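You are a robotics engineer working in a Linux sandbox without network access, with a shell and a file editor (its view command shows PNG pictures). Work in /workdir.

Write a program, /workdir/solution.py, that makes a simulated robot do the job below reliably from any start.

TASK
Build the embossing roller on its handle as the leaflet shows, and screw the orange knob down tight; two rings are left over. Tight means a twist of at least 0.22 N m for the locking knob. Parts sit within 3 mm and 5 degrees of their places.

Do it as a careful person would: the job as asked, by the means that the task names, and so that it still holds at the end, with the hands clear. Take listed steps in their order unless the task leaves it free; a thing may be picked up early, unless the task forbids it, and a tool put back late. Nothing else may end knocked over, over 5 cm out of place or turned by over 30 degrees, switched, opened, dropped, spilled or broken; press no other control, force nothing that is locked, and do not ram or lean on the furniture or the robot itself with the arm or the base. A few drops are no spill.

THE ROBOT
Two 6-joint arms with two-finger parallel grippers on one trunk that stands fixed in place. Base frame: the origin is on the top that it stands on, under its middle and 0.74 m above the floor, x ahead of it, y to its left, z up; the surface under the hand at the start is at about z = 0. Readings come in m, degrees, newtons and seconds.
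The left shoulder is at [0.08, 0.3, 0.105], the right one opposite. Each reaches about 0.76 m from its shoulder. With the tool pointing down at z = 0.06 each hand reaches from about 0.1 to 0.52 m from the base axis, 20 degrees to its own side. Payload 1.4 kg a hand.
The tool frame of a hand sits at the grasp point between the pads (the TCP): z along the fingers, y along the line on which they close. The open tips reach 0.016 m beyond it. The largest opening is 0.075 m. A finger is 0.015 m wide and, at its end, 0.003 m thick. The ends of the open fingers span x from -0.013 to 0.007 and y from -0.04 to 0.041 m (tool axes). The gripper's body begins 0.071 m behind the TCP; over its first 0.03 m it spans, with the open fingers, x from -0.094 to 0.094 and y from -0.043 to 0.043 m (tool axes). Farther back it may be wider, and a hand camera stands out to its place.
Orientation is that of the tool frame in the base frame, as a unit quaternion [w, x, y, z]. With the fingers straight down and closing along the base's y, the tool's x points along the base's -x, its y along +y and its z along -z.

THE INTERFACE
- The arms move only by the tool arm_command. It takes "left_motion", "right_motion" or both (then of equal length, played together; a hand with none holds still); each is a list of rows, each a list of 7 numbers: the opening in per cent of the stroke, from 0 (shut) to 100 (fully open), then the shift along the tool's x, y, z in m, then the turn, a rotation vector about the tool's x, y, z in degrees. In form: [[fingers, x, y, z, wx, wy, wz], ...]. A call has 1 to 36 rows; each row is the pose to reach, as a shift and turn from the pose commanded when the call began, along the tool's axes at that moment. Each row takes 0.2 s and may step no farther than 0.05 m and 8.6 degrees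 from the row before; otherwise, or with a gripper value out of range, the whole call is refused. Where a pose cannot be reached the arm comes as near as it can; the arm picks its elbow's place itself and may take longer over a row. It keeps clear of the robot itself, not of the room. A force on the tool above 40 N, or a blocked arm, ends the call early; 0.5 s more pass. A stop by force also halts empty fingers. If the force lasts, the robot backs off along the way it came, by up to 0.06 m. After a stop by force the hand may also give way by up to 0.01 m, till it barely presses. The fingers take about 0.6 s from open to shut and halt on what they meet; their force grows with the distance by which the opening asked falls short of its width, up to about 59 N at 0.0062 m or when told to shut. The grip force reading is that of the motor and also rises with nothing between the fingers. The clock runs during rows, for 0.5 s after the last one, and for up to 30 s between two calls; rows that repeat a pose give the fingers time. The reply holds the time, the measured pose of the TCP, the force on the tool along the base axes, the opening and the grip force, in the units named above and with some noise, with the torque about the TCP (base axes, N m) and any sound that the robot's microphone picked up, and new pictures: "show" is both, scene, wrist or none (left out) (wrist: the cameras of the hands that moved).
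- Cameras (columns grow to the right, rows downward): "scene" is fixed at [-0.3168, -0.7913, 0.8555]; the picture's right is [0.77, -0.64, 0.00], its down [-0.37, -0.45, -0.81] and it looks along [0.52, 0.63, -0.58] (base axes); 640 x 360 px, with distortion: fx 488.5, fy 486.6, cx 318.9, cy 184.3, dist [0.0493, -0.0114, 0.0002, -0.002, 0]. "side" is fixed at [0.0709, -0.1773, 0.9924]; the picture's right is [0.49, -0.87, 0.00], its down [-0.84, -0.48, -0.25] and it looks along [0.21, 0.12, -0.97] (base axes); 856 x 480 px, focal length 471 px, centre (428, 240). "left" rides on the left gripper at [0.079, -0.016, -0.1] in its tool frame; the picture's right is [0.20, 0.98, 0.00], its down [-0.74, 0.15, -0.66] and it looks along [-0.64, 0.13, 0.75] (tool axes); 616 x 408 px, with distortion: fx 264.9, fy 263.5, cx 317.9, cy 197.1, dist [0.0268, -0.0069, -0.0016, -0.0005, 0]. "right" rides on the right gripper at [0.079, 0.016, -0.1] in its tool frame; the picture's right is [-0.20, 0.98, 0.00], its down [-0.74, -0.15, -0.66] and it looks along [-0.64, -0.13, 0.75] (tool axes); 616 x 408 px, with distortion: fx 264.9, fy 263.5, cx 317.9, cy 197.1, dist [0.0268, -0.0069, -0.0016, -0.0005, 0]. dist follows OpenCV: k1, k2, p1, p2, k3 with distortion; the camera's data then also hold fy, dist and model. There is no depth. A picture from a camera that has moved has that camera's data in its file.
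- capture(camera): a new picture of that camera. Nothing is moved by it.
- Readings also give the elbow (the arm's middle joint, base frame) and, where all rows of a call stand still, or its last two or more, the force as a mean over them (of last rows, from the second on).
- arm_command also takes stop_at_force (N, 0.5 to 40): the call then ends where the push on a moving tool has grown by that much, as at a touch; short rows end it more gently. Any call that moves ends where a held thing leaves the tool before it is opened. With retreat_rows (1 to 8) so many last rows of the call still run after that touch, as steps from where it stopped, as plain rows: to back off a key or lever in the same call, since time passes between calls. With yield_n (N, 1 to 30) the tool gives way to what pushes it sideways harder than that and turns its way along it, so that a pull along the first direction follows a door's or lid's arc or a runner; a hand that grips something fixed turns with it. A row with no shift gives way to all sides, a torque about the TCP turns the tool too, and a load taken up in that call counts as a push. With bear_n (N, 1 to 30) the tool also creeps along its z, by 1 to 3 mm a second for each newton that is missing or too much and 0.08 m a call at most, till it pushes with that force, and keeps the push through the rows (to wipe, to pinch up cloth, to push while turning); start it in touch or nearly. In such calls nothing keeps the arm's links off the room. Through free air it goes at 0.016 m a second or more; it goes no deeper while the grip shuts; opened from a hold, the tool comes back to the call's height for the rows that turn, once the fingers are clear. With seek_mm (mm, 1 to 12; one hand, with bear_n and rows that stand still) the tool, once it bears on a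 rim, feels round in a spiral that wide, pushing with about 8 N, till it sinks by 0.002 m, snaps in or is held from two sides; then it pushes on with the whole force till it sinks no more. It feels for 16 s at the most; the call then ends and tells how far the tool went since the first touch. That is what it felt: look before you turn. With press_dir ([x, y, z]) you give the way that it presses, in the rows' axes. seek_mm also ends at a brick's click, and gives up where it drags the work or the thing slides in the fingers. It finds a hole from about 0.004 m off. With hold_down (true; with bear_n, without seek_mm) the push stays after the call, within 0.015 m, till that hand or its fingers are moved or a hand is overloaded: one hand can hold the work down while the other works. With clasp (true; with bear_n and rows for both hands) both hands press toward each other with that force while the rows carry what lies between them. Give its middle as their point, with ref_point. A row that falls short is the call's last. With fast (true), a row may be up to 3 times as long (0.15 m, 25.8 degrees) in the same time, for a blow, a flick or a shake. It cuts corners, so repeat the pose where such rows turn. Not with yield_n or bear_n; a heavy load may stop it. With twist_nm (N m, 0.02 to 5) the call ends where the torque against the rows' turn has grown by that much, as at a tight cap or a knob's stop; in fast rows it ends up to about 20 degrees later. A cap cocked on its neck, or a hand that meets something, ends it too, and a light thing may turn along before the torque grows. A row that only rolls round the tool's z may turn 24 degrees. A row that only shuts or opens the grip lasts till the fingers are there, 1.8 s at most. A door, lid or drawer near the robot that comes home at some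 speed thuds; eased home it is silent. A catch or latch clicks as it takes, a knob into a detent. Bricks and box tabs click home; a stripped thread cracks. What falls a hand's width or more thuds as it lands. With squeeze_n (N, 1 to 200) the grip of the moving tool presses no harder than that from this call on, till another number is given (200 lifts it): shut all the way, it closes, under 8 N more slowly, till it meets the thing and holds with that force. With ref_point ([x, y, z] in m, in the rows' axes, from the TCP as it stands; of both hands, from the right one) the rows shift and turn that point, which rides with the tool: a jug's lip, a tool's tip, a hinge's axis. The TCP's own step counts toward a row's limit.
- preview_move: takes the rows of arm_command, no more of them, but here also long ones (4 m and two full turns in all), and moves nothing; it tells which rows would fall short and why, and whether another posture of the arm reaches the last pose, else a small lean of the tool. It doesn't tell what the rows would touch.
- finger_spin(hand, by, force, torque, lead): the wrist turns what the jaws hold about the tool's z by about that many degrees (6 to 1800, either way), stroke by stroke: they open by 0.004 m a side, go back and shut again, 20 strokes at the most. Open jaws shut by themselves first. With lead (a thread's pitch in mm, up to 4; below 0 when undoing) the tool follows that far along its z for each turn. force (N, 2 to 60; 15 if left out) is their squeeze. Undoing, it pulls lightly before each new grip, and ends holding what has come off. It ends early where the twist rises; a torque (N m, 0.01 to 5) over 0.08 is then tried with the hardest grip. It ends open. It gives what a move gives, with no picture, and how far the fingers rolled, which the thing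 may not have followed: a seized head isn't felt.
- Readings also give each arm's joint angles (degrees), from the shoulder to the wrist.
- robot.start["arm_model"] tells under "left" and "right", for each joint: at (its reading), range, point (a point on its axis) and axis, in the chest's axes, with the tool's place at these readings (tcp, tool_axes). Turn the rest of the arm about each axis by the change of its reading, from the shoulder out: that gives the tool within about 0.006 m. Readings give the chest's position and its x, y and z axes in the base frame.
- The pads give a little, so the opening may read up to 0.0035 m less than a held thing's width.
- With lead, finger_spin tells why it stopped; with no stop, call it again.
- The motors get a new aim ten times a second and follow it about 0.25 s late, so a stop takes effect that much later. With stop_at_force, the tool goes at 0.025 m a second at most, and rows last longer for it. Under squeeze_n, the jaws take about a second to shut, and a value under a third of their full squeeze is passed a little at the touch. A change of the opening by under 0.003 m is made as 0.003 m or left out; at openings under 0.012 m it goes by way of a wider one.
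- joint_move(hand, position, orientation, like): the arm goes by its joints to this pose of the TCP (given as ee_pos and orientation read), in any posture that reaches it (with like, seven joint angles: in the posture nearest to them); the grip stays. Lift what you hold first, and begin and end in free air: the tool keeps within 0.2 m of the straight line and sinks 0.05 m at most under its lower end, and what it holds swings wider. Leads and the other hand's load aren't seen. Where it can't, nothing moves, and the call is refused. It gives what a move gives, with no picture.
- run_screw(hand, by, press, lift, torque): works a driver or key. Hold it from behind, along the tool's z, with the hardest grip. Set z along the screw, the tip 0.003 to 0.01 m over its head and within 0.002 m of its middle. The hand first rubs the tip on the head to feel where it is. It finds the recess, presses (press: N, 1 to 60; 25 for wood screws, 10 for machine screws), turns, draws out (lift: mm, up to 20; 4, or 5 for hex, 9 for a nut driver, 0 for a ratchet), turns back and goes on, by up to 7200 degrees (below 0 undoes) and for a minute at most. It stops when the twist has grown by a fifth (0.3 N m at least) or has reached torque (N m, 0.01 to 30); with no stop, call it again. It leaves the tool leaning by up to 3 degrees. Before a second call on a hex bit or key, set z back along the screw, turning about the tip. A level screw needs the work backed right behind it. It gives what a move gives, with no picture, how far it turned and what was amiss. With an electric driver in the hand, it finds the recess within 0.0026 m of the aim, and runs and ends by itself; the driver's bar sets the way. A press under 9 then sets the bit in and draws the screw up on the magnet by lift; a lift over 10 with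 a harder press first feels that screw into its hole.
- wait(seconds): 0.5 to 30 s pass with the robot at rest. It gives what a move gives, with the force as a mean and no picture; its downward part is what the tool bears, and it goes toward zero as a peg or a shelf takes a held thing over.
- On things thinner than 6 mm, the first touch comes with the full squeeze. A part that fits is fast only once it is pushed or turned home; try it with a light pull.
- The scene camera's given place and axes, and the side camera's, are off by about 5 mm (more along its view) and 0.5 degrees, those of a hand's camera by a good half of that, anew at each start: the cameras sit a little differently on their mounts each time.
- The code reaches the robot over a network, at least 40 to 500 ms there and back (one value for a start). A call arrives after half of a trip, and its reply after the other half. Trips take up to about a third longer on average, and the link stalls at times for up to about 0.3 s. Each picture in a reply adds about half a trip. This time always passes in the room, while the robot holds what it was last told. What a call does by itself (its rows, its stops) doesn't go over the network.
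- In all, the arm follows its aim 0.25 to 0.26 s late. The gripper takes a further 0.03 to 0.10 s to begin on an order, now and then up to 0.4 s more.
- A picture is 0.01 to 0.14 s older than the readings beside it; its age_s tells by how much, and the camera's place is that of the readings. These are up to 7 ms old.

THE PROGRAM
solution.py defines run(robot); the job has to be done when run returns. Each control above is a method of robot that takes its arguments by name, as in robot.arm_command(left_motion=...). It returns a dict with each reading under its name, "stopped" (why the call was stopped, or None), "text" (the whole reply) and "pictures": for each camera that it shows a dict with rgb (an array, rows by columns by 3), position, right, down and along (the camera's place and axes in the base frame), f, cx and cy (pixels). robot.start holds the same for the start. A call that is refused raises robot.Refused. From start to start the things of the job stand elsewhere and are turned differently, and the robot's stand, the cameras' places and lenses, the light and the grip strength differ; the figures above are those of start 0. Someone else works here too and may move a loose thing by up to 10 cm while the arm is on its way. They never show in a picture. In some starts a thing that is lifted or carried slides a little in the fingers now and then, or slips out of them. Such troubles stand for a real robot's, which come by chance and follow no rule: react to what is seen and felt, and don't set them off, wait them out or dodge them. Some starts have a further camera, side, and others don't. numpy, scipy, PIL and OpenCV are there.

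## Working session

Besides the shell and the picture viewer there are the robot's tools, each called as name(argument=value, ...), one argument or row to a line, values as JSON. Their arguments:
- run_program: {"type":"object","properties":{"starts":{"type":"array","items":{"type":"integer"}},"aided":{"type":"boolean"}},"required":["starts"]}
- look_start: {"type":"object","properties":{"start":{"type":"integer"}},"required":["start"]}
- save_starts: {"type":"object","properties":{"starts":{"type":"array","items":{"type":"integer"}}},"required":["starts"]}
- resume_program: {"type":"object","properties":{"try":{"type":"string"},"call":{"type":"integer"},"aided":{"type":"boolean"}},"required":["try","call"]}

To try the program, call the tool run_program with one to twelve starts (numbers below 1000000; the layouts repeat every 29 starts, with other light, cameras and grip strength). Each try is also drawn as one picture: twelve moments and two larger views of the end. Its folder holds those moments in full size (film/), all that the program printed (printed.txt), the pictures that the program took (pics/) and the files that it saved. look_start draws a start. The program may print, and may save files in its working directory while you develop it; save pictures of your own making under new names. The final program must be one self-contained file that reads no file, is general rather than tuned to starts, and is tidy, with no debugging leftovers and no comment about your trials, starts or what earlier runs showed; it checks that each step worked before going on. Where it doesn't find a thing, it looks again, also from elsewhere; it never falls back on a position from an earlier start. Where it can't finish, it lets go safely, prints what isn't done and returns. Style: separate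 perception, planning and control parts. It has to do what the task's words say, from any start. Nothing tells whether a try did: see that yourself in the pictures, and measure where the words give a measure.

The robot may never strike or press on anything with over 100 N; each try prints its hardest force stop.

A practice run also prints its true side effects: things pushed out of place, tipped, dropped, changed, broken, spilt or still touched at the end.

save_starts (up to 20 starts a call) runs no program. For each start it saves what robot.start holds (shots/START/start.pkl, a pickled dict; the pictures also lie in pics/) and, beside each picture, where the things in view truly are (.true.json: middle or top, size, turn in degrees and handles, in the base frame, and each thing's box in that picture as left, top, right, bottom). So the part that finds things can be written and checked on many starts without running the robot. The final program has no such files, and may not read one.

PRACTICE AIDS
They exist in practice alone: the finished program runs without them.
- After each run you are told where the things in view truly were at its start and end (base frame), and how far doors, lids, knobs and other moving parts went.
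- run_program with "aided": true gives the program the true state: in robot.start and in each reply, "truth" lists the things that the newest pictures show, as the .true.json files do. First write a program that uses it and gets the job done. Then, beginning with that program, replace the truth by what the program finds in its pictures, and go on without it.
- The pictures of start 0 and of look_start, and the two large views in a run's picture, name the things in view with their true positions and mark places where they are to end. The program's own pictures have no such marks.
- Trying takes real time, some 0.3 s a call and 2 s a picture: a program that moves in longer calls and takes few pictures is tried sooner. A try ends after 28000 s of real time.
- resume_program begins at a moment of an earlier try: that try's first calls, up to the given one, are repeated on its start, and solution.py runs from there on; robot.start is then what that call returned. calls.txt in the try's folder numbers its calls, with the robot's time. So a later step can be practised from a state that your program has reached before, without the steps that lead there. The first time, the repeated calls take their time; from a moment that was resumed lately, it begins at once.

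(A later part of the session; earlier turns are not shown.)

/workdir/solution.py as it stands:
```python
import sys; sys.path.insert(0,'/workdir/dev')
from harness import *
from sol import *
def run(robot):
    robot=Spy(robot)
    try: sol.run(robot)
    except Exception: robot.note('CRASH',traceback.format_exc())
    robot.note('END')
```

```bash
cd /workdir; wc -l src/*; cat src/50_job*
```

```text
   50 src/00_head.py
  124 src/10_geometry.py
  268 src/20_perception.py
  114 src/25_close.py
  259 src/30_planning.py
  168 src/40_control.py
  515 src/50_job.py
 1498 total
# ======================================================================== the job

SURVEY = ((0, 0.2, 0.14, -3), (35, 0.2, 0.14, -3), (70, 0.2, 0.14, -3), (70, 0.3, 0.19, 12),
          (40, 0.3, 0.19, 12), (10, 0.3, 0.19, 12), (42, 0.3, 0.24, 30), (45, 0.2, 0.2, 25))
WIDER_SURVEY = ((95, 0.22, 0.16, 0), (88, 0.4, 0.2, 28), (20, 0.42, 0.2, 30), (-30, 0.32, 0.19, 15), (-35, 0.22, 0.16, 0))
GAP = 0.012             # between a part and the rod's tip while they are lined up
KNOB_SEATED = 0.0123    # the knob's gap is wider than this only while it stands on the rod's tip
KNOB_DOWN = 0.0035      # and narrower than this once it bears on the rings
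MOST_TURNS = 11
LOOSE = 0.2             # N m as read; a knob that runs free stays under this
TIGHT = 0.55            # N m as read, for a true twist of about twice the least that is asked


@dataclass
class Hold:
    """A part in a hand."""
    arm: Arm
    kind: str
    pitch: float
    width: float
    top: np.ndarray     # the middle of the part's top, in tool axes; the jaws centre it

    def foot(self):
        position, axes = self.arm.pose
        return position + axes @ self.top - KINDS[self.kind].height * UP

    @property
    def lost(self):
        return self.arm.width < self.width - 0.012

    def sound(self, view):
        """Whether the part still sits in the fingers as it was taken."""
        position, axes = self.arm.pose
        expected = position + axes @ self.top
        seen = None if self.lost else top_middle(view, self.kind, expected)
        if seen is None:
            return False
        slip = abs((seen - expected) @ unit(np.cross(expected - view.position, axes[:, 1])))
        note("slid", slip * 1e3, self.arm.width)  #dev
        return slip < 0.0025

    def offset(self, view):
        """How far the part lies from its place by the readings, in a view from the side; None if unseen."""
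        seen = None if KINDS[self.kind].hue is None else part_offset(view, self.kind, self.foot())
        if seen is not None:
            return seen
        position, axes = self.arm.pose
        seen = finger_offset(view, position, axes, self.width)
        return None if seen is None else seen + 0.0016 * unit(axes[:, 2] * [1, 1, 0])    # rings sit farther out than they look


class Job:
    def __init__(self, robot):
        self.arms = [Arm(robot, Body(robot.start, side)) for side in SIDES]
        self.table = Table([arm.body for arm in self.arms])
        self.hold = None
        self.rod_sightings = {side: [] for side in SIDES}

    def arm_of(self, body):
        return next(arm for arm in self.arms if arm.body is body)

    def other(self, arm):
        return next(other for other in self.arms if other is not arm)

    # ------------------------------------------------------------ getting about

    def travel(self, arm, goal):
        if goal is None:
            raise Unfinished(f"the {arm.side} hand can't reach that far")
        for _ in range(3):
            route = self.table.route(arm.body, arm.q, goal, max(arm.opening, 0.045), self.other(arm).spheres())
            if not arm.move(route) or np.abs(arm.q - goal).max() < 3:
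                return
        raise Unfinished(f"the {arm.side} arm is held up on its way")

    def park(self, arm):
        goal = arm.body.polar(*PARKED)
        if np.abs(arm.q - goal).max() > 5:
            self.travel(arm, goal)

    def rise(self, arm, height=HOVER):
        arm.slide(arm.pose[0] + height * UP)

    def let_go(self, arm, kind):
        """Open the hand at the rod and draw it back."""
        arm.grip(opening_for(kind))
        self.hold = None
        position, axes = arm.pose
        arm.slide(position - 0.07 * unit(axes[:, 2] * [1, 1, 0]) + 0.01 * UP)

    # ------------------------------------------------------------------ looking

    def survey(self):
        """Look the table over with both hands: it calibrates the arms and charts the rod and the parts."""
        views = []
        for arm in self.arms:
            for pose in SURVEY:
                arm.move([arm.body.polar(*pose)])
                views.append(arm.look())
            arm.move([arm.body.polar(*PARKED)])
        tips = {arm.side: find_fingertips([view for view in views if view.body is arm.body]) for arm in self.arms}
        calibrate(self.table.bodies, views, tips)
        keep("survey", views)  #dev
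        self.table.rod = find_rod(views)
        if self.table.rod is None:
            raise Unfinished("the handle's rod is not to be seen")
        self.chart(views)

    def sightings(self, view):
        return [s for s in find_parts(view) if s.point[0] < self.table.rod[0] + LEAFLET_GAP]

    def chart(self, views):
        groups = gather([s for view in views for s in self.sightings(view)], 0.02)
        self.table.parts = [Part(group[0].kind, group[0].point[:2]) for group in groups]
        note("parts", [(p.kind, p.place.round(3).tolist()) for p in self.table.parts])  #dev

    def look_round(self):
        views = []
        for arm in self.arms:
            self.park(self.other(arm))
            for pose in SURVEY + WIDER_SURVEY:
                goal = arm.body.polar(*pose)
                if goal is not None and self.table.clearance(arm.body, goal, STROKE, other=self.other(arm).spheres()) > ROOM:
                    arm.opening = STROKE
                    self.travel(arm, goal)
                    views.append(arm.look())
        keep("round", views)  #dev
        self.chart(views)

    def notice(self, view, wanted, floor):
        """Bring the chart up to date with a picture; True if the wanted part is in it."""
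        seen = False
        for sighting in self.sightings(view):
            if sighting.steepness < 0.4:
                continue
            place = view.at_height(sighting.pixel, floor + KINDS[sighting.kind].height)[:2]
            known = [part for part in self.table.parts
                     if part.kind == sighting.kind and np.linalg.norm(part.place - place) < 0.03]
            if not known:
                note("new part", sighting.kind, place)  #dev
                self.table.parts.append(Part(sighting.kind, place))
            elif wanted in known:
                wanted.place, seen = place, True
        return seen

    # ------------------------------------------------------- taking and setting

    def approach(self, arm, part, grasp):
        """Bring the open hand over a part; False if the part is gone or the grasp no longer fits."""
        self.park(self.other(arm))
        arm.opening = opening_for(part.kind)
        self.travel(arm, grasp.posture(part.place, HOVER))
        planned, view = part.place, arm.look()
        keep("hover_" + part.kind, view)  #dev
        if not self.notice(view, part, arm.floor):
            note("NOT SEEN")  #dev
            self.table.parts.remove(part)
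            return False
        ends = [grasp.posture(part.place, lift) for lift in (0, HOVER)]
        note("seen", (part.place - planned) * 1e3)  #dev
        return (np.linalg.norm(part.place - planned) < 0.015 and ends[0] is not None and ends[1] is not None
                and self.table.clearance(arm.body, np.linspace(*ends, 4), arm.opening, part).min() > -0.006)

    def between_fingers(self, arm, kind, place):
        """The middle of a part's top while the fingertips rest on the table; None if it isn't there."""
        view = arm.look()
        keep("low_" + kind, view)  #dev
        position, axes = arm.pose
        level = (position + axes @ FINGERTIP)[2] + KINDS[kind].height
        seen = [s.view.at_height(s.pixel, level) for s in find_parts(view) if s.kind == kind]
        guess = min([point for point in seen if np.linalg.norm(point[:2] - place) < 0.02],
                    key=lambda point: np.linalg.norm(point[:2] - place), default=np.r_[place, level])
        return top_middle(view, kind, guess)

    def straddle(self, arm, part, grasp):
        """Set the open fingers down on the table on both sides of a part; False if that fails."""
        low = grasp.position(part.place, arm.floor + 0.014)
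        arm.slide(low + 0.005 * UP, grasp.axes)
        arm.settle(low)
        for _ in range(4):
            above = arm.aim
            arm.sink(0.035, 0.003)
            arm.relax()
            position, axes = arm.pose
            height = (position + axes @ FINGERTIP)[2]
            arm.floor = np.clip((arm.floor + height) / 2, -0.006, 0.006)
            top = self.between_fingers(arm, part.kind, part.place)
            if top is None:
                note("NOT BETWEEN FINGERS")  #dev
                return False
            part.place = top[:2]
            miss = grasp.position(part.place)[:2] - position[:2]
            note("touch z", height * 1e3, "miss", miss @ turn([0, 0, grasp.heading])[:2, :2] * 1e3)  #dev
            if np.all(np.abs(miss @ turn([0, 0, grasp.heading])[:2, :2]) < [0.003, 0.005]):
                return True
            arm.send(np.linspace(arm.aim, above, 4)[1:])
            arm.correct(np.r_[0.9 * miss, 0])
        return False

    def pick(self, part, grasp):
        """Take a part from the table; False if it has to be looked for or planned anew."""
        arm, kind = self.arm_of(grasp.body), part.kind
        note("pick", kind, part.place, arm.side, grasp.heading - arm.body.chain.heading(part.place), grasp.pitch, grasp.cost)  #dev
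        if not self.approach(arm, part, grasp):
            return False
        planned = part.place
        if self.straddle(arm, part, grasp):
            width = arm.grip(0, squeeze_n=40)
            position, axes = arm.pose
            middle = (position + axes @ FINGERTIP)[:2]
            ahead = turn([0, 0, grasp.heading])[:2, 0]
            top = self.between_fingers(arm, kind, middle + ahead * (ahead @ (part.place - middle)))
            note("width", width, "ahead", top is not None and (top[:2] - middle) @ ahead * 1e3)  #dev
            if top is not None and -0.0065 < width - 2 * KINDS[kind].radius < 0.003:
                position, axes = arm.pose
                self.hold = Hold(arm, kind, grasp.pitch, width, axes.T @ (top - position) * [1, 0, 1])
                self.table.parts.remove(part)
            else:
                arm.grip(opening_for(kind))
        if self.hold is None:
            self.table.failures.append((grasp, planned))
        self.rise(arm)
        return self.hold is not None

    def set_down(self):
        """Put the held part in an open place; if it has fallen, find out where it lies."""
        hold, arm = self.hold, self.hold.arm
        if not hold.lost:
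            part, grasp = self.table.free_spot(arm.body, hold.pitch, hold.kind)
            note("set down", part)  #dev
            self.park(self.other(arm))
            self.travel(arm, grasp.posture(part.place, HOVER))
        if hold.lost:
            note("LOST", hold.kind)  #dev
            self.hold = None
            self.look_round()
            return
        arm.slide(grasp.position(part.place, arm.floor + 0.016), grasp.axes)
        arm.sink(0.03, 0.003)
        arm.relax()
        arm.grip(opening_for(hold.kind))
        self.hold = None
        self.table.parts.append(part)
        self.rise(arm)

    def bring_out(self, part, grasp):
        """Move a part that can't go straight onto the rod to an open place."""
        if grasp is None:
            raise Unfinished(f"the {part.kind} lies where no hand can take it")
        if self.pick(part, grasp):
            self.set_down()

    def free_the_back(self):
        """Bring out the parts that the growing roller would hem in."""
        built = Table(self.table.bodies)
        built.rod, built.stack, built.failures = self.table.rod, LEAFLET_ORDER, self.table.failures
        for _ in range(8):
            built.parts = self.table.parts
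            near = [part for part in built.parts if part.kind != "rope" and np.linalg.norm(part.place - built.rod) < 0.13]
            hemmed = [part for part in near if (grasp := built.grasp_for_rod(part)) is None or grasp.cost > 2.5]
            options = [(part, grasp) for part in hemmed if (grasp := self.table.any_grasp(part))]
            if not options:
                return
            self.bring_out(*min(options, key=lambda option: option[1].cost))

    def fetch(self, kind):
        """Take a part of this kind in a grasp that can bring it onto the rod."""
        for _ in range(10):
            if all(part.kind != kind for part in self.table.parts):
                self.look_round()
            parts = [part for part in self.table.parts if part.kind == kind]
            if not parts:
                raise Unfinished(f"no {kind} is to be seen on the table")
            direct = [(grasp.cost, part, grasp, self.pick) for part in parts if (grasp := self.table.grasp_for_rod(part))]
            relayed = [(grasp.cost + 2, part, grasp, self.bring_out) for part in parts if (grasp := self.table.any_grasp(part))]
            if not direct + relayed:
                raise Unfinished(f"the {kind} lies where no hand can take it")
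            _, part, grasp, take = min(direct + relayed, key=lambda option: option[0])
            take(part, grasp)
            if self.hold:
                return
        raise Unfinished(f"no {kind} could be taken from the table")

    # ------------------------------------------------------------- onto the rod

    def over_rod(self):
        """Bring the held part over the rod and the other hand's camera to its side; False if it has slid."""
        arm, helper, rod = self.hold.arm, self.other(self.hold.arm), self.table.rod
        grasp = Grasp(arm.body, arm.body.chain.heading(rod), self.hold.pitch, 0.0)
        self.travel(arm, grasp.posture(rod, ROD_TOP + 0.025))
        view = arm.look()
        keep("high_" + self.hold.kind, (view, self.hold.top))  #dev
        if not self.hold.sound(view):
            return False
        helper.opening = STROKE
        self.travel(helper, self.table.watch(arm.body, arm.spheres()))
        arm.slide(grasp.position(rod, ROD_TOP + GAP + 0.003), grasp.axes, pace=0.01)
        arm.correct(np.zeros(3))
        return True

    def steadied(self, arm, seen):
        """The rod's offset as the holding hand sees it, or its usual one if this sighting is out of line."""
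        earlier = self.rod_sightings[arm.side]
        usual = np.median(earlier, 0) if earlier else np.zeros(3)
        if seen is None:
            return usual
        if self.hold.kind != "knob":
            earlier.append(seen)
        return seen if len(earlier) < 3 or np.linalg.norm(seen - usual) < 0.003 else usual

    def misalignment(self):
        """The shift that brings the held part's bore over the rod's tip; None if the part has slid."""
        hold, arm, tip = self.hold, self.hold.arm, np.r_[self.table.rod, ROD_TOP]
        own, side = arm.look(), self.other(arm).look()
        keep("own_" + hold.kind, (own, side, hold.top, hold.width, tip, self.table.stack_top))  #dev
        if not hold.sound(own):
            return None
        foot = hold.foot()
        lowest = self.table.stack_top + 0.003
        across = [facing(view, tip) for view in (own, side)]
        misses = [(tip - foot + self.steadied(arm, rod_offset(own, tip, lowest))) @ across[0], (tip - foot) @ across[1]]
        rod_seen, part_seen = rod_offset(side, tip, lowest), hold.offset(side)
        if rod_seen is not None and part_seen is not None:
            misses[1] += (rod_seen - part_seen) @ across[1]
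        shift = np.linalg.solve([*across, UP], [*misses, ROD_TOP + GAP - foot[2]])
        note("shift", shift * 1e3, "true", spy_truth(hold.kind))  #dev
        return shift

    def lower(self):
        """Lower the held part over the rod's tip; True if it has gone on."""
        arm = self.hold.arm
        arm.send(np.linspace(arm.aim, arm.shifted(arm.aim, -UP * (self.hold.foot()[2] - ROD_TOP - 0.005)), 4)[1:])
        if self.hold.kind != "knob":
            return not arm.sink(self.hold.foot()[2] - ROD_TOP + 0.012, 0.006)
        arm.sink(self.hold.foot()[2] - ROD_TOP + 0.018, 0.006)
        view = self.other(arm).look()
        keep("gap", view)  #dev
        gap = knob_gap(view, np.r_[self.table.rod, self.table.stack_top])
        note("knob gap", gap, spy_truth("knob"))  #dev
        return gap is not None and gap < KNOB_SEATED

    def seat(self):
        """Centre the held part on the rod and lower it; False if it has slid or won't go on."""
        if not self.over_rod():
            return False
        arm = self.hold.arm
        ahead = turn([0, 0, arm.body.chain.heading(self.table.rod)])[:, 0]
        for trial in (0, -0.002, 0.002, -0.004, 0.004):
            for _ in range(6):
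                shift = self.misalignment()
                if shift is None:
                    return False
                shift += trial * ahead
                if np.linalg.norm(shift[:2]) < 0.0012 and abs(shift[2]) < 0.004:
                    break
                arm.correct(0.85 * shift)
            start = arm.aim
            if self.lower():
                return True
            note("BLOCKED", self.hold.foot())  #dev
            arm.send(np.linspace(arm.aim, start, 5)[1:])
            arm.correct(np.zeros(3))
        return False

    def put_back(self):
        note("NOT SEATED", "lost" if self.hold.lost else "slid")  #dev
        self.rise(self.hold.arm, 0.012)
        self.set_down()

    def slip_on(self):
        """Carry the seated ring down the rod and let it go."""
        hold, arm = self.hold, self.hold.arm
        drop = hold.foot()[2] - max(self.table.stack_top + 0.003, ROD_TOP - 0.07)
        if drop > 0:
            arm.send([arm.shifted(arm.aim, -UP * depth) for depth in np.linspace(0, drop, int(drop / 0.004) + 2)[1:]])
        self.let_go(arm, hold.kind)

    def inspect(self, arm):
        """A picture of the roller's top from close by."""
        rod, heading = self.table.rod, arm.body.chain.heading(self.table.rod)
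        goal = Grasp(arm.body, heading, 30, 0.0).posture(rod - 0.07 * turn([0, 0, heading])[:2, 0],
                                                         max(self.table.stack_top, 0.13) + 0.01)
        if goal is None or np.linalg.norm(arm.body.pose(goal)[0] - arm.pose[0]) > 0.02:
            self.park(self.other(arm))
            self.travel(arm, goal)
        view = arm.look()
        keep("after", view)  #dev
        return view

    def mount(self, kind):
        for _ in range(6):
            self.fetch(kind)
            arm, seat = self.hold.arm, np.r_[self.table.rod, self.table.stack_top]
            seated = self.seat()
            if seated:
                self.slip_on()
            else:
                self.put_back()
            if ring_on_rod(self.inspect(arm), kind, seat):
                self.table.stack.append(kind)
                note("MOUNTED", kind, spy_truth(kind))  #dev
                return
            if seated:
                self.look_round()
        raise Unfinished(f"the {kind} ring would not go onto the rod")

    # ----------------------------------------------------------------- the knob

    def tighten(self, arm, postures):
        """Turn the knob on in small steps with the hardest grip; True once the twist is there."""
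        arm.grip(0, squeeze_n=200)
        firm = 0
        for step, (before, posture) in enumerate(zip(postures, postures[1:])):
            arm.send([posture + arm.lead(10 * (posture - before))] * 3)
            firm += arm.twist > 0.7 * TIGHT
            note("tighten", arm.twist)  #dev
            if arm.twist > TIGHT or firm > 5:
                return True
            if step > 4 and arm.twist < LOOSE:
                break
        return False

    def screw_down(self):
        """Turn the seated knob in strokes about the rod until it is tight; False if it has come off."""
        arm, foot = self.hold.arm, self.hold.foot()
        self.park(self.other(arm))
        turning, start = self.table.sweep(arm.body, foot[:2], foot[2] - 0.004, self.hold.pitch)
        returning = np.array([arm.shifted(posture, 0.003 * UP) for posture in turning[::-1]])
        note("sweep", len(turning), start)  #dev
        arm.follow(turning[start:])
        self.hold, snug = None, False
        for _ in range(int(MOST_TURNS * 360 / (SWEEP_STEP * (len(turning) - 1)))):
            arm.grip(opening_for("knob"))
            at = min(np.linalg.norm(returning - arm.q, axis=1).argmin(), len(returning) - 2)
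            arm.swing(returning[at:])
            if snug:
                if self.tighten(arm, turning):
                    arm.relax()
                    self.let_go(arm, "knob")
                    return True
                snug = arm.twist > LOOSE
            elif arm.grip(0, squeeze_n=40) > 1.3 * KINDS["knob"].radius:
                snug = bool(arm.swing(turning, twist_nm=0.2)) or arm.twist > LOOSE
            else:
                note("KNOB GONE")  #dev
                self.let_go(arm, "knob")
                return False
            note("stroke", snug, arm.twist, arm.width)  #dev
        self.let_go(arm, "knob")
        raise Unfinished("the knob turns without getting tight")

    def lock(self):
        for _ in range(6):
            self.fetch("knob")
            arm = self.hold.arm
            if not self.seat():
                self.put_back()
            elif self.screw_down():
                self.table.locked = True
                gap = knob_gap(self.inspect(arm), np.r_[self.table.rod, self.table.stack_top])
                note("final gap", gap, spy_truth("knob"))  #dev
                if gap is None or gap > KNOB_DOWN:
                    raise Unfinished("the knob is tight, but it is not seen to be down on the rings")
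                return
        raise Unfinished("the knob would not go onto the rod")

    # ------------------------------------------------------------------- in all

    def assemble(self):
        self.free_the_back()
        for kind in LEAFLET_ORDER[len(self.table.stack):]:
            self.mount(kind)
            ck()  #dev
        self.lock()

    def build(self):
        """Do the job; after a hitch, clear up, look the table over and go on from there."""
        self.survey()
        ck()  #dev
        for _ in range(2):
            try:
                return self.assemble()
            except Unfinished:
                note("HITCH", traceback.format_exc())  #dev
                if self.table.locked:
                    raise
                self.stand_clear()
                self.look_round()
        return self.assemble()

    def stand_clear(self):
        """Put down what is held, and take the open hands away."""
        if self.hold:
            with suppress(Unfinished):
                self.put_back()
        for arm in self.arms:
            if not (self.hold and self.hold.arm is arm):
                arm.grip(STROKE)
            if self.table.rod is not None:
                with suppress(Unfinished):
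                    self.park(arm)


def run(robot):
    job = Job(robot)
    spy.job = job  #dev
    try:
        job.build()
        print("The roller is built and its knob is tight.")
    except (Unfinished, robot.Refused) as reason:
        note("UNFINISHED", traceback.format_exc())  #dev
        left = [*LEAFLET_ORDER[len(job.table.stack):], "knob"]
        print(f"Stopped: {reason}. Not done: {', '.join(left)}.")
    with suppress(robot.Refused):
        job.stand_clear()
```

```bash
cd /workdir; cat src/00_head* src/10_geometry* src/40_control*; cat dev/build.py; cat dev/full.py; cat dev/ed.py
```

```text
"""Build the embossing roller on its handle and screw the locking knob tight.

The arms reach over the rod only with the hand pitched outward, so every part is
taken from the table at that pitch, and the knob is turned in strokes about the rod.
Lengths are in metres and angles in degrees, unless a name says otherwise.
"""
import colorsys
import heapq
from contextlib import suppress
from dataclasses import dataclass

import cv2
import numpy as np
from scipy.optimize import least_squares
from scipy.spatial.transform import Rotation

# ======================================================================== the kit


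@dataclass(frozen=True)
class Kind:
    height: float
    radius: float       # over the teeth
    face: float         # radius of the flat top
    hue: float | None   # None for white


KINDS = {
    "zigzag": Kind(0.010, 0.0225, 0.020, None),
    "spacer": Kind(0.009, 0.016, 0.016, 90),
    "stitch": Kind(0.009, 0.0225, 0.020, 53),
    "pearl": Kind(0.012, 0.0225, 0.020, 350),
    "fluted": Kind(0.020, 0.0225, 0.020, 175),
    "rope": Kind(0.012, 0.0225, 0.020, 280),
    "knob": Kind(0.024, 0.018, 0.016, 22),
}
LEAFLET_ORDER = ("zigzag", "spacer", "stitch", "pearl", "fluted",
                 "pearl", "stitch", "spacer", "zigzag")
ROD_RADIUS = 0.0046
ROD_TOP = 0.201
COLLAR_TOP = 0.087
KNOB_PROFILE = ((0.016, 0.0), (0.0176, 0.002), (0.0176, 0.017), (0.013, 0.021), (0.003, 0.024))    # radius, height
SIDES = ("right", "left")
UP = np.array([0.0, 0.0, 1.0])


class Unfinished(Exception):
    """A step could not be done."""


# ======================================================================= geometry

JOINTS = [0, 1, 3, 4, 5, 6]     # the readings' third joint is a dummy
STROKE = 0.075
FINGERTIP = np.array([0.007, 0.0, 0.016])   # the fingers' lowest corner when pitched


def unit(v):
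    return v / np.linalg.norm(v, axis=-1, keepdims=True)


def turn(vector):
    return Rotation.from_rotvec(vector, degrees=True).as_matrix()


def turn_vector(matrix):
    return Rotation.from_matrix(matrix).as_rotvec(degrees=True)


def tilt_onto(a, b):
    """The shortest rotation vector that takes direction a onto direction b."""
    axis = np.cross(a, b)
    return axis * np.degrees(np.arctan2(np.linalg.norm(axis), a @ b)) / max(np.linalg.norm(axis), 1e-9)


def hand_axes(heading, pitch):
    """Tool axes: fingers leaning `pitch` from straight down toward `heading`, closing level."""
    return turn([0, 0, heading]) @ turn([0, -pitch, 0]) @ np.diag([-1.0, 1.0, -1.0])


class Chain:
    """Kinematics of one arm."""

    def __init__(self, start, side):
        model = start["arm_model"][side]
        chest, axes = np.array(start["chest position"]), np.array(start["chest axes"]).T
        self.home = np.array(model["at"])[JOINTS]
        self.limits = np.array(model["range"])[JOINTS]
        self.points = np.array(model["point"])[JOINTS] @ axes.T + chest
        self.axes = unit(np.array(model["axis"])[JOINTS] @ axes.T)
        self.tcp = axes @ model["tcp"] + chest
        self.tool = Rotation.from_matrix(axes @ np.array(model["tool_axes"]).T).as_matrix()
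        self.base = self.points[0, :2]
        self.cross = np.array([np.cross(np.eye(3), axis) for axis in self.axes])

    def frames(self, q):
        """TCP, tool axes, joint points and joint axes, for one or many postures."""
        angle = np.radians(q - self.home)[..., None, None]
        steps = np.eye(3) + np.sin(angle) * self.cross + (1 - np.cos(angle)) * (self.cross @ self.cross)
        axes = np.broadcast_to(np.eye(3), steps.shape[:-3] + (3, 3))
        shift = np.zeros(steps.shape[:-3] + (3,))
        points, directions = [], []
        for i in range(6):
            points.append(axes @ self.points[i] + shift)
            directions.append(axes @ self.axes[i])
            axes = axes @ steps[..., i, :, :]
            shift = points[-1] - axes @ self.points[i]
        return axes @ self.tcp + shift, axes @ self.tool, np.stack(points, -2), np.stack(directions, -2)

    def pose(self, q):
        return self.frames(q)[:2]

    def heading(self, point):
        return np.degrees(np.arctan2(point[1] - self.base[1], point[0] - self.base[0]))

    def solve(self, position, axes, seed=None):
        """The posture for a tool pose, regardless of joint limits; None if there is none."""
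        q = self.home.copy() if seed is None else np.array(seed, float)
        if seed is None:
            q[0] += self.heading(position) * self.axes[0, 2]
        for _ in range(40):
            at, tool, points, directions = self.frames(q)
            error = np.r_[position - at, 0.2 * np.radians(turn_vector(axes @ tool.T))]
            if np.linalg.norm(error) < 2e-5:
                return q
            jacobian = np.vstack([np.cross(directions, at - points).T, 0.2 * directions.T])
            step = np.degrees(np.linalg.solve(jacobian.T @ jacobian + 1e-5 * np.eye(6), jacobian.T @ error))
            q = q + step * min(1.0, 25 / max(np.abs(step).max(), 1e-9))
        return None

    def slack(self, q):
        """How far the posture is from the nearest joint limit."""
        return np.minimum(q - self.limits[:, 0], self.limits[:, 1] - q).min(-1)


class Body:
    """One arm as it truly is: the chain with its joint offsets and its camera mount."""

    def __init__(self, start, side):
        self.side = side
        self.chain = Chain(start, side)
        self.offsets = np.zeros(6)
        picture = start["pictures"][side]
        position, axes = self.chain.pose(self.chain.home)
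        camera = Rotation.from_matrix(np.array([picture[k] for k in ("right", "down", "along")]).T)
        self.given_mount = axes.T @ (picture["position"] - position), axes.T @ camera.as_matrix()
        self.mount = self.given_mount

    def correct(self, values):
        self.offsets = values[:6]
        self.mount = self.given_mount[0] + values[6:9], turn(values[9:12]) @ self.given_mount[1]

    def pose(self, q):
        return self.chain.pose(q + self.offsets)

    def camera(self, q):
        position, axes = self.pose(q)
        return position + axes @ self.mount[0], axes @ self.mount[1]

    def solve(self, position, axes, seed=None, slack=1.5):
        """The joint readings that put the hand at a true pose; None if out of reach."""
        q = self.chain.solve(position, axes, None if seed is None else seed + self.offsets)
        if q is None or self.chain.slack(q - self.offsets) < slack:
            return None
        return q - self.offsets

    def polar(self, heading, radius, height, pitch, swing=0.0, slack=1.5):
        """A posture given about the arm's own base; headings count toward the other arm."""
        sign = -np.sign(self.chain.base[1])
        angle = np.radians(heading * sign)
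        position = np.r_[self.chain.base + radius * np.array([np.cos(angle), np.sin(angle)]), height]
        return self.solve(position, hand_axes((heading + swing) * sign, pitch), slack=slack)


# ======================================================================== control


class Arm:
    """Drives one arm through postures and keeps track of the pose that it has commanded."""

    def __init__(self, robot, body):
        self.robot, self.body, self.side = robot, body, body.side
        self.reading = robot.start
        self.aim = self.q
        self.opening = STROKE
        self.floor = 0.0    # the height at which this hand has found the table
        # how far each joint rests behind its command, after moving up and after moving down
        self.lag = np.outer([1, -1], [0.3, 1.1, 1.0, 1.0, 0.7, 0.5])

    def read(self, name):
        return np.array(self.reading[f"{self.side}_{name}"], float)

    @property
    def q(self):
        """The joint readings, refined by the finer reading of the tool's place."""
        q = self.read("joint angles")[JOINTS]
        at, _, points, directions = self.body.chain.frames(q)
        return q + np.degrees(np.linalg.pinv(np.cross(directions, at - points).T) @ (self.read("ee_pos") - at))

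    @property
    def pose(self):
        return self.body.pose(self.q)

    def spheres(self):
        return arm_spheres(self.body, self.q, STROKE)

    def look(self):
        self.send([self.aim], show="wrist")
        return View(self.reading["pictures"][self.side], self.body, self.q)

    def send(self, aims, **options):
        """Command these postures, one a row; returns why the arm didn't get there, if it didn't."""
        aims = np.clip(aims, *(self.body.chain.limits + [0.2, -0.2]).T)
        aims = np.concatenate([np.linspace(a, b, self.row_count(np.array([a, b]), 0.045) + 1)[1:]
                               for a, b in zip([self.aim, *aims], aims)])
        for first in range(0, len(aims), 36):
            position, axes = self.body.chain.pose(self.aim)
            places, turns = self.body.chain.pose(aims[first:first + 36])
            opening = np.full(len(places), np.clip(100 * self.opening / STROKE, 0, 100))
            rows = np.c_[opening, (places - position) @ axes, turn_vector(axes.T @ turns)]
            self.reading = self.robot.arm_command(**{f"{self.side}_motion": rows.tolist()}, **options)
            if self.reading["stopped"]:
                self.aim = self.q
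                return self.reading["stopped"]
            if "out of reach" in self.reading["text"]:
                self.take_up_aim()
                return "out of reach"
            self.aim = aims[first + len(places) - 1]
        return None

    def take_up_aim(self):
        """Make the present pose the commanded one."""
        self.aim = self.q
        with suppress(self.robot.Refused):
            self.reading = self.robot.joint_move(
                hand=self.side, position=self.read("ee_pos").tolist(),
                orientation=self.read("orientation").tolist(), like=self.read("joint angles").tolist())

    def lead(self, motion):
        """What to add to a posture so that joints which move this way come to rest on it."""
        return np.where(motion > 0.1, self.lag[0], np.where(motion < -0.1, self.lag[1], self.lag.mean(0)))

    def row_count(self, postures, pace):
        places, axes = self.body.chain.pose(postures)
        longest = np.linalg.norm(np.diff(places, axis=0), axis=1).max() / pace
        widest = np.linalg.norm(turn_vector(axes[1:] @ axes[:-1].transpose(0, 2, 1)), axis=1).max() / 7.5
        return int((len(postures) - 1) * max(longest, widest)) + 1

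    def glide(self, postures, pace):
        """Commands that take up the joints' friction, then ease through the postures."""
        path = postures + self.lead(np.gradient(postures, axis=0) * (len(postures) - 1))
        count = int(1.6 * self.row_count(path, pace)) + 2
        stations = (len(path) - 1) * (1 - np.cos(np.linspace(0, np.pi, count + 1))) / 2
        return list(np.array([np.interp(stations, range(len(path)), joint) for joint in path.T]).T)

    def follow(self, postures, pace=0.02, **options):
        aims = self.glide(postures, pace)
        return self.send(aims + aims[-1:], **options)

    def swing(self, postures, **options):
        """Go through closely spaced postures at an even, brisk rate."""
        path = postures + self.lead(np.gradient(postures, axis=0) * 10)
        return self.send([*path[:-1:3], path[-1], path[-1]], **options)

    def move(self, route):
        """Go through postures by straight joint moves, and learn the friction from the last one."""
        stops = [self.q, *route]
        aims = [aim for start, end in zip(stops, stops[1:]) for aim in self.glide(np.linspace(start, end, 13), 0.04)]
        stopped = self.send(aims + aims[-1:])
        if not stopped:
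            motion = stops[-1] - stops[-2]
            self.lag += 0.4 * (self.aim - self.q - self.lag) * [motion > 3, motion < -3]
        note("move", self.side, "err", (self.pose[0] - self.body.pose(route[-1])[0]) * 1e3, (self.q - route[-1]).round(2))  #dev
        return stopped

    def line(self, position, axes=None):
        """Postures along the straight line from the hand's present pose to another, as far as it reaches."""
        start, start_axes = self.pose
        twist = np.zeros(3) if axes is None else turn_vector(axes @ start_axes.T)
        postures = [self.q]
        for t in np.linspace(0, 1, 7)[1:]:
            posture = self.body.solve(start + t * (position - start), turn(t * twist) @ start_axes, postures[-1], -5)
            postures.append(postures[-1] if posture is None else posture)
        return np.array(postures)

    def slide(self, position, axes=None, pace=0.02):
        self.follow(self.line(position, axes), pace)
        note("slide", self.side, "err", (self.pose[0] - position) * 1e3, "F", self.read("ft_force"))  #dev

    def shifted(self, aim, shift):
        position, axes = self.body.pose(aim)
        posture = self.body.solve(position + shift, axes, aim, -5)
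        if posture is None:
            raise Unfinished(f"the {self.side} hand can't reach that far")
        return posture

    def correct(self, shift):
        """Shift the hand finely: every joint backs off and comes in from one side, so its lag repeats."""
        aim = self.shifted(self.aim, shift)
        upward = np.sign(aim - self.shifted(aim, -0.01 * UP))
        away = aim + np.r_[1.2, upward[1:4] * [3.3, 6.0, 3.5], 2.5, 2.5]
        self.send([*np.linspace(self.aim, away, 4)[1:], away, *np.linspace(away, aim, 8)[1:], aim])

    def settle(self, position):
        """Bring the hand to a place by its readings, to within a millimetre or two."""
        self.correct(np.zeros(3))
        for _ in range(2):
            error = position - self.pose[0]
            note("settle", error * 1e3)  #dev
            if np.linalg.norm(error * [1, 1, 0.3]) < 0.002:
                break
            self.correct(error)

    def sink(self, depth, give):
        """Go down in small steps; True if something holds the hand up by more than `give`."""
        height = self.pose[0][2]
        for lower in np.linspace(0, depth, int(np.ceil(depth / 0.003)) + 1)[1:]:
            self.send([self.shifted(self.aim, -UP * depth / np.ceil(depth / 0.003))] * 2)
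            note("sink", lower * 1e3, (self.pose[0][2] - height + lower) * 1e3, self.read("ft_force"))  #dev
            if self.pose[0][2] - (height - lower) > give:
                return True
        return False

    def relax(self):
        """Stop pressing, and stay."""
        self.send([self.q + 0.6 * self.lead(self.aim - self.q)] * 2)

    def grip(self, opening, **options):
        self.opening = opening
        self.send([self.aim] * 2, **options)
        return self.width

    @property
    def width(self):
        return float(self.read("gripper_width"))

    @property
    def twist(self):
        """The torque against a clockwise turn about the vertical, with about 0.08 N m of friction in it."""
        return float(self.read("moment")[2])


import sys,glob,re
src=''.join(open(f).read() for f in sorted(glob.glob('/workdir/src/*.py')))
final=''.join(l for l in src.splitlines(True) if not l.rstrip().endswith('#dev')).rstrip()+'\n'
hook='''
def note(*a): pass
def keep(*a): pass
def spy_truth(*a): pass
def ck(): pass
import traceback
'''
open('/workdir/dev/sol.py','w').write(src+hook)
open('/workdir/dev/final.py','w').write(final)
if len(sys.argv)>1:
    if sys.argv[1]=='final': open('/workdir/solution.py','w').write(final)
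    else: open('/workdir/solution.py','w').write("import sys; sys.path.insert(0,'/workdir/dev')\nfrom harness import *\nfrom sol import *\n"+open(sys.argv[1]).read())
def run(robot):
    robot=Spy(robot)
    try: sol.run(robot)
    except Exception: robot.note('CRASH',traceback.format_exc())
    robot.note('END')
def sub(p,a,b):
    p='/workdir/src/'+p; s=open(p).read(); assert s.count(a)==1,(p,a,s.count(a)); open(p,'w').write(s.replace(a,b))
def between(p,a,b,new):
    p='/workdir/src/'+p; s=open(p).read(); i=s.index(a); j=s.index(b,i) if b else len(s); open(p,'w').write(s[:i]+new+s[j:])
H,G,P,C,Q,A,J='00_head.py','10_geometry.py','20_perception.py','25_close.py','30_planning.py','40_control.py','50_job.py'
```

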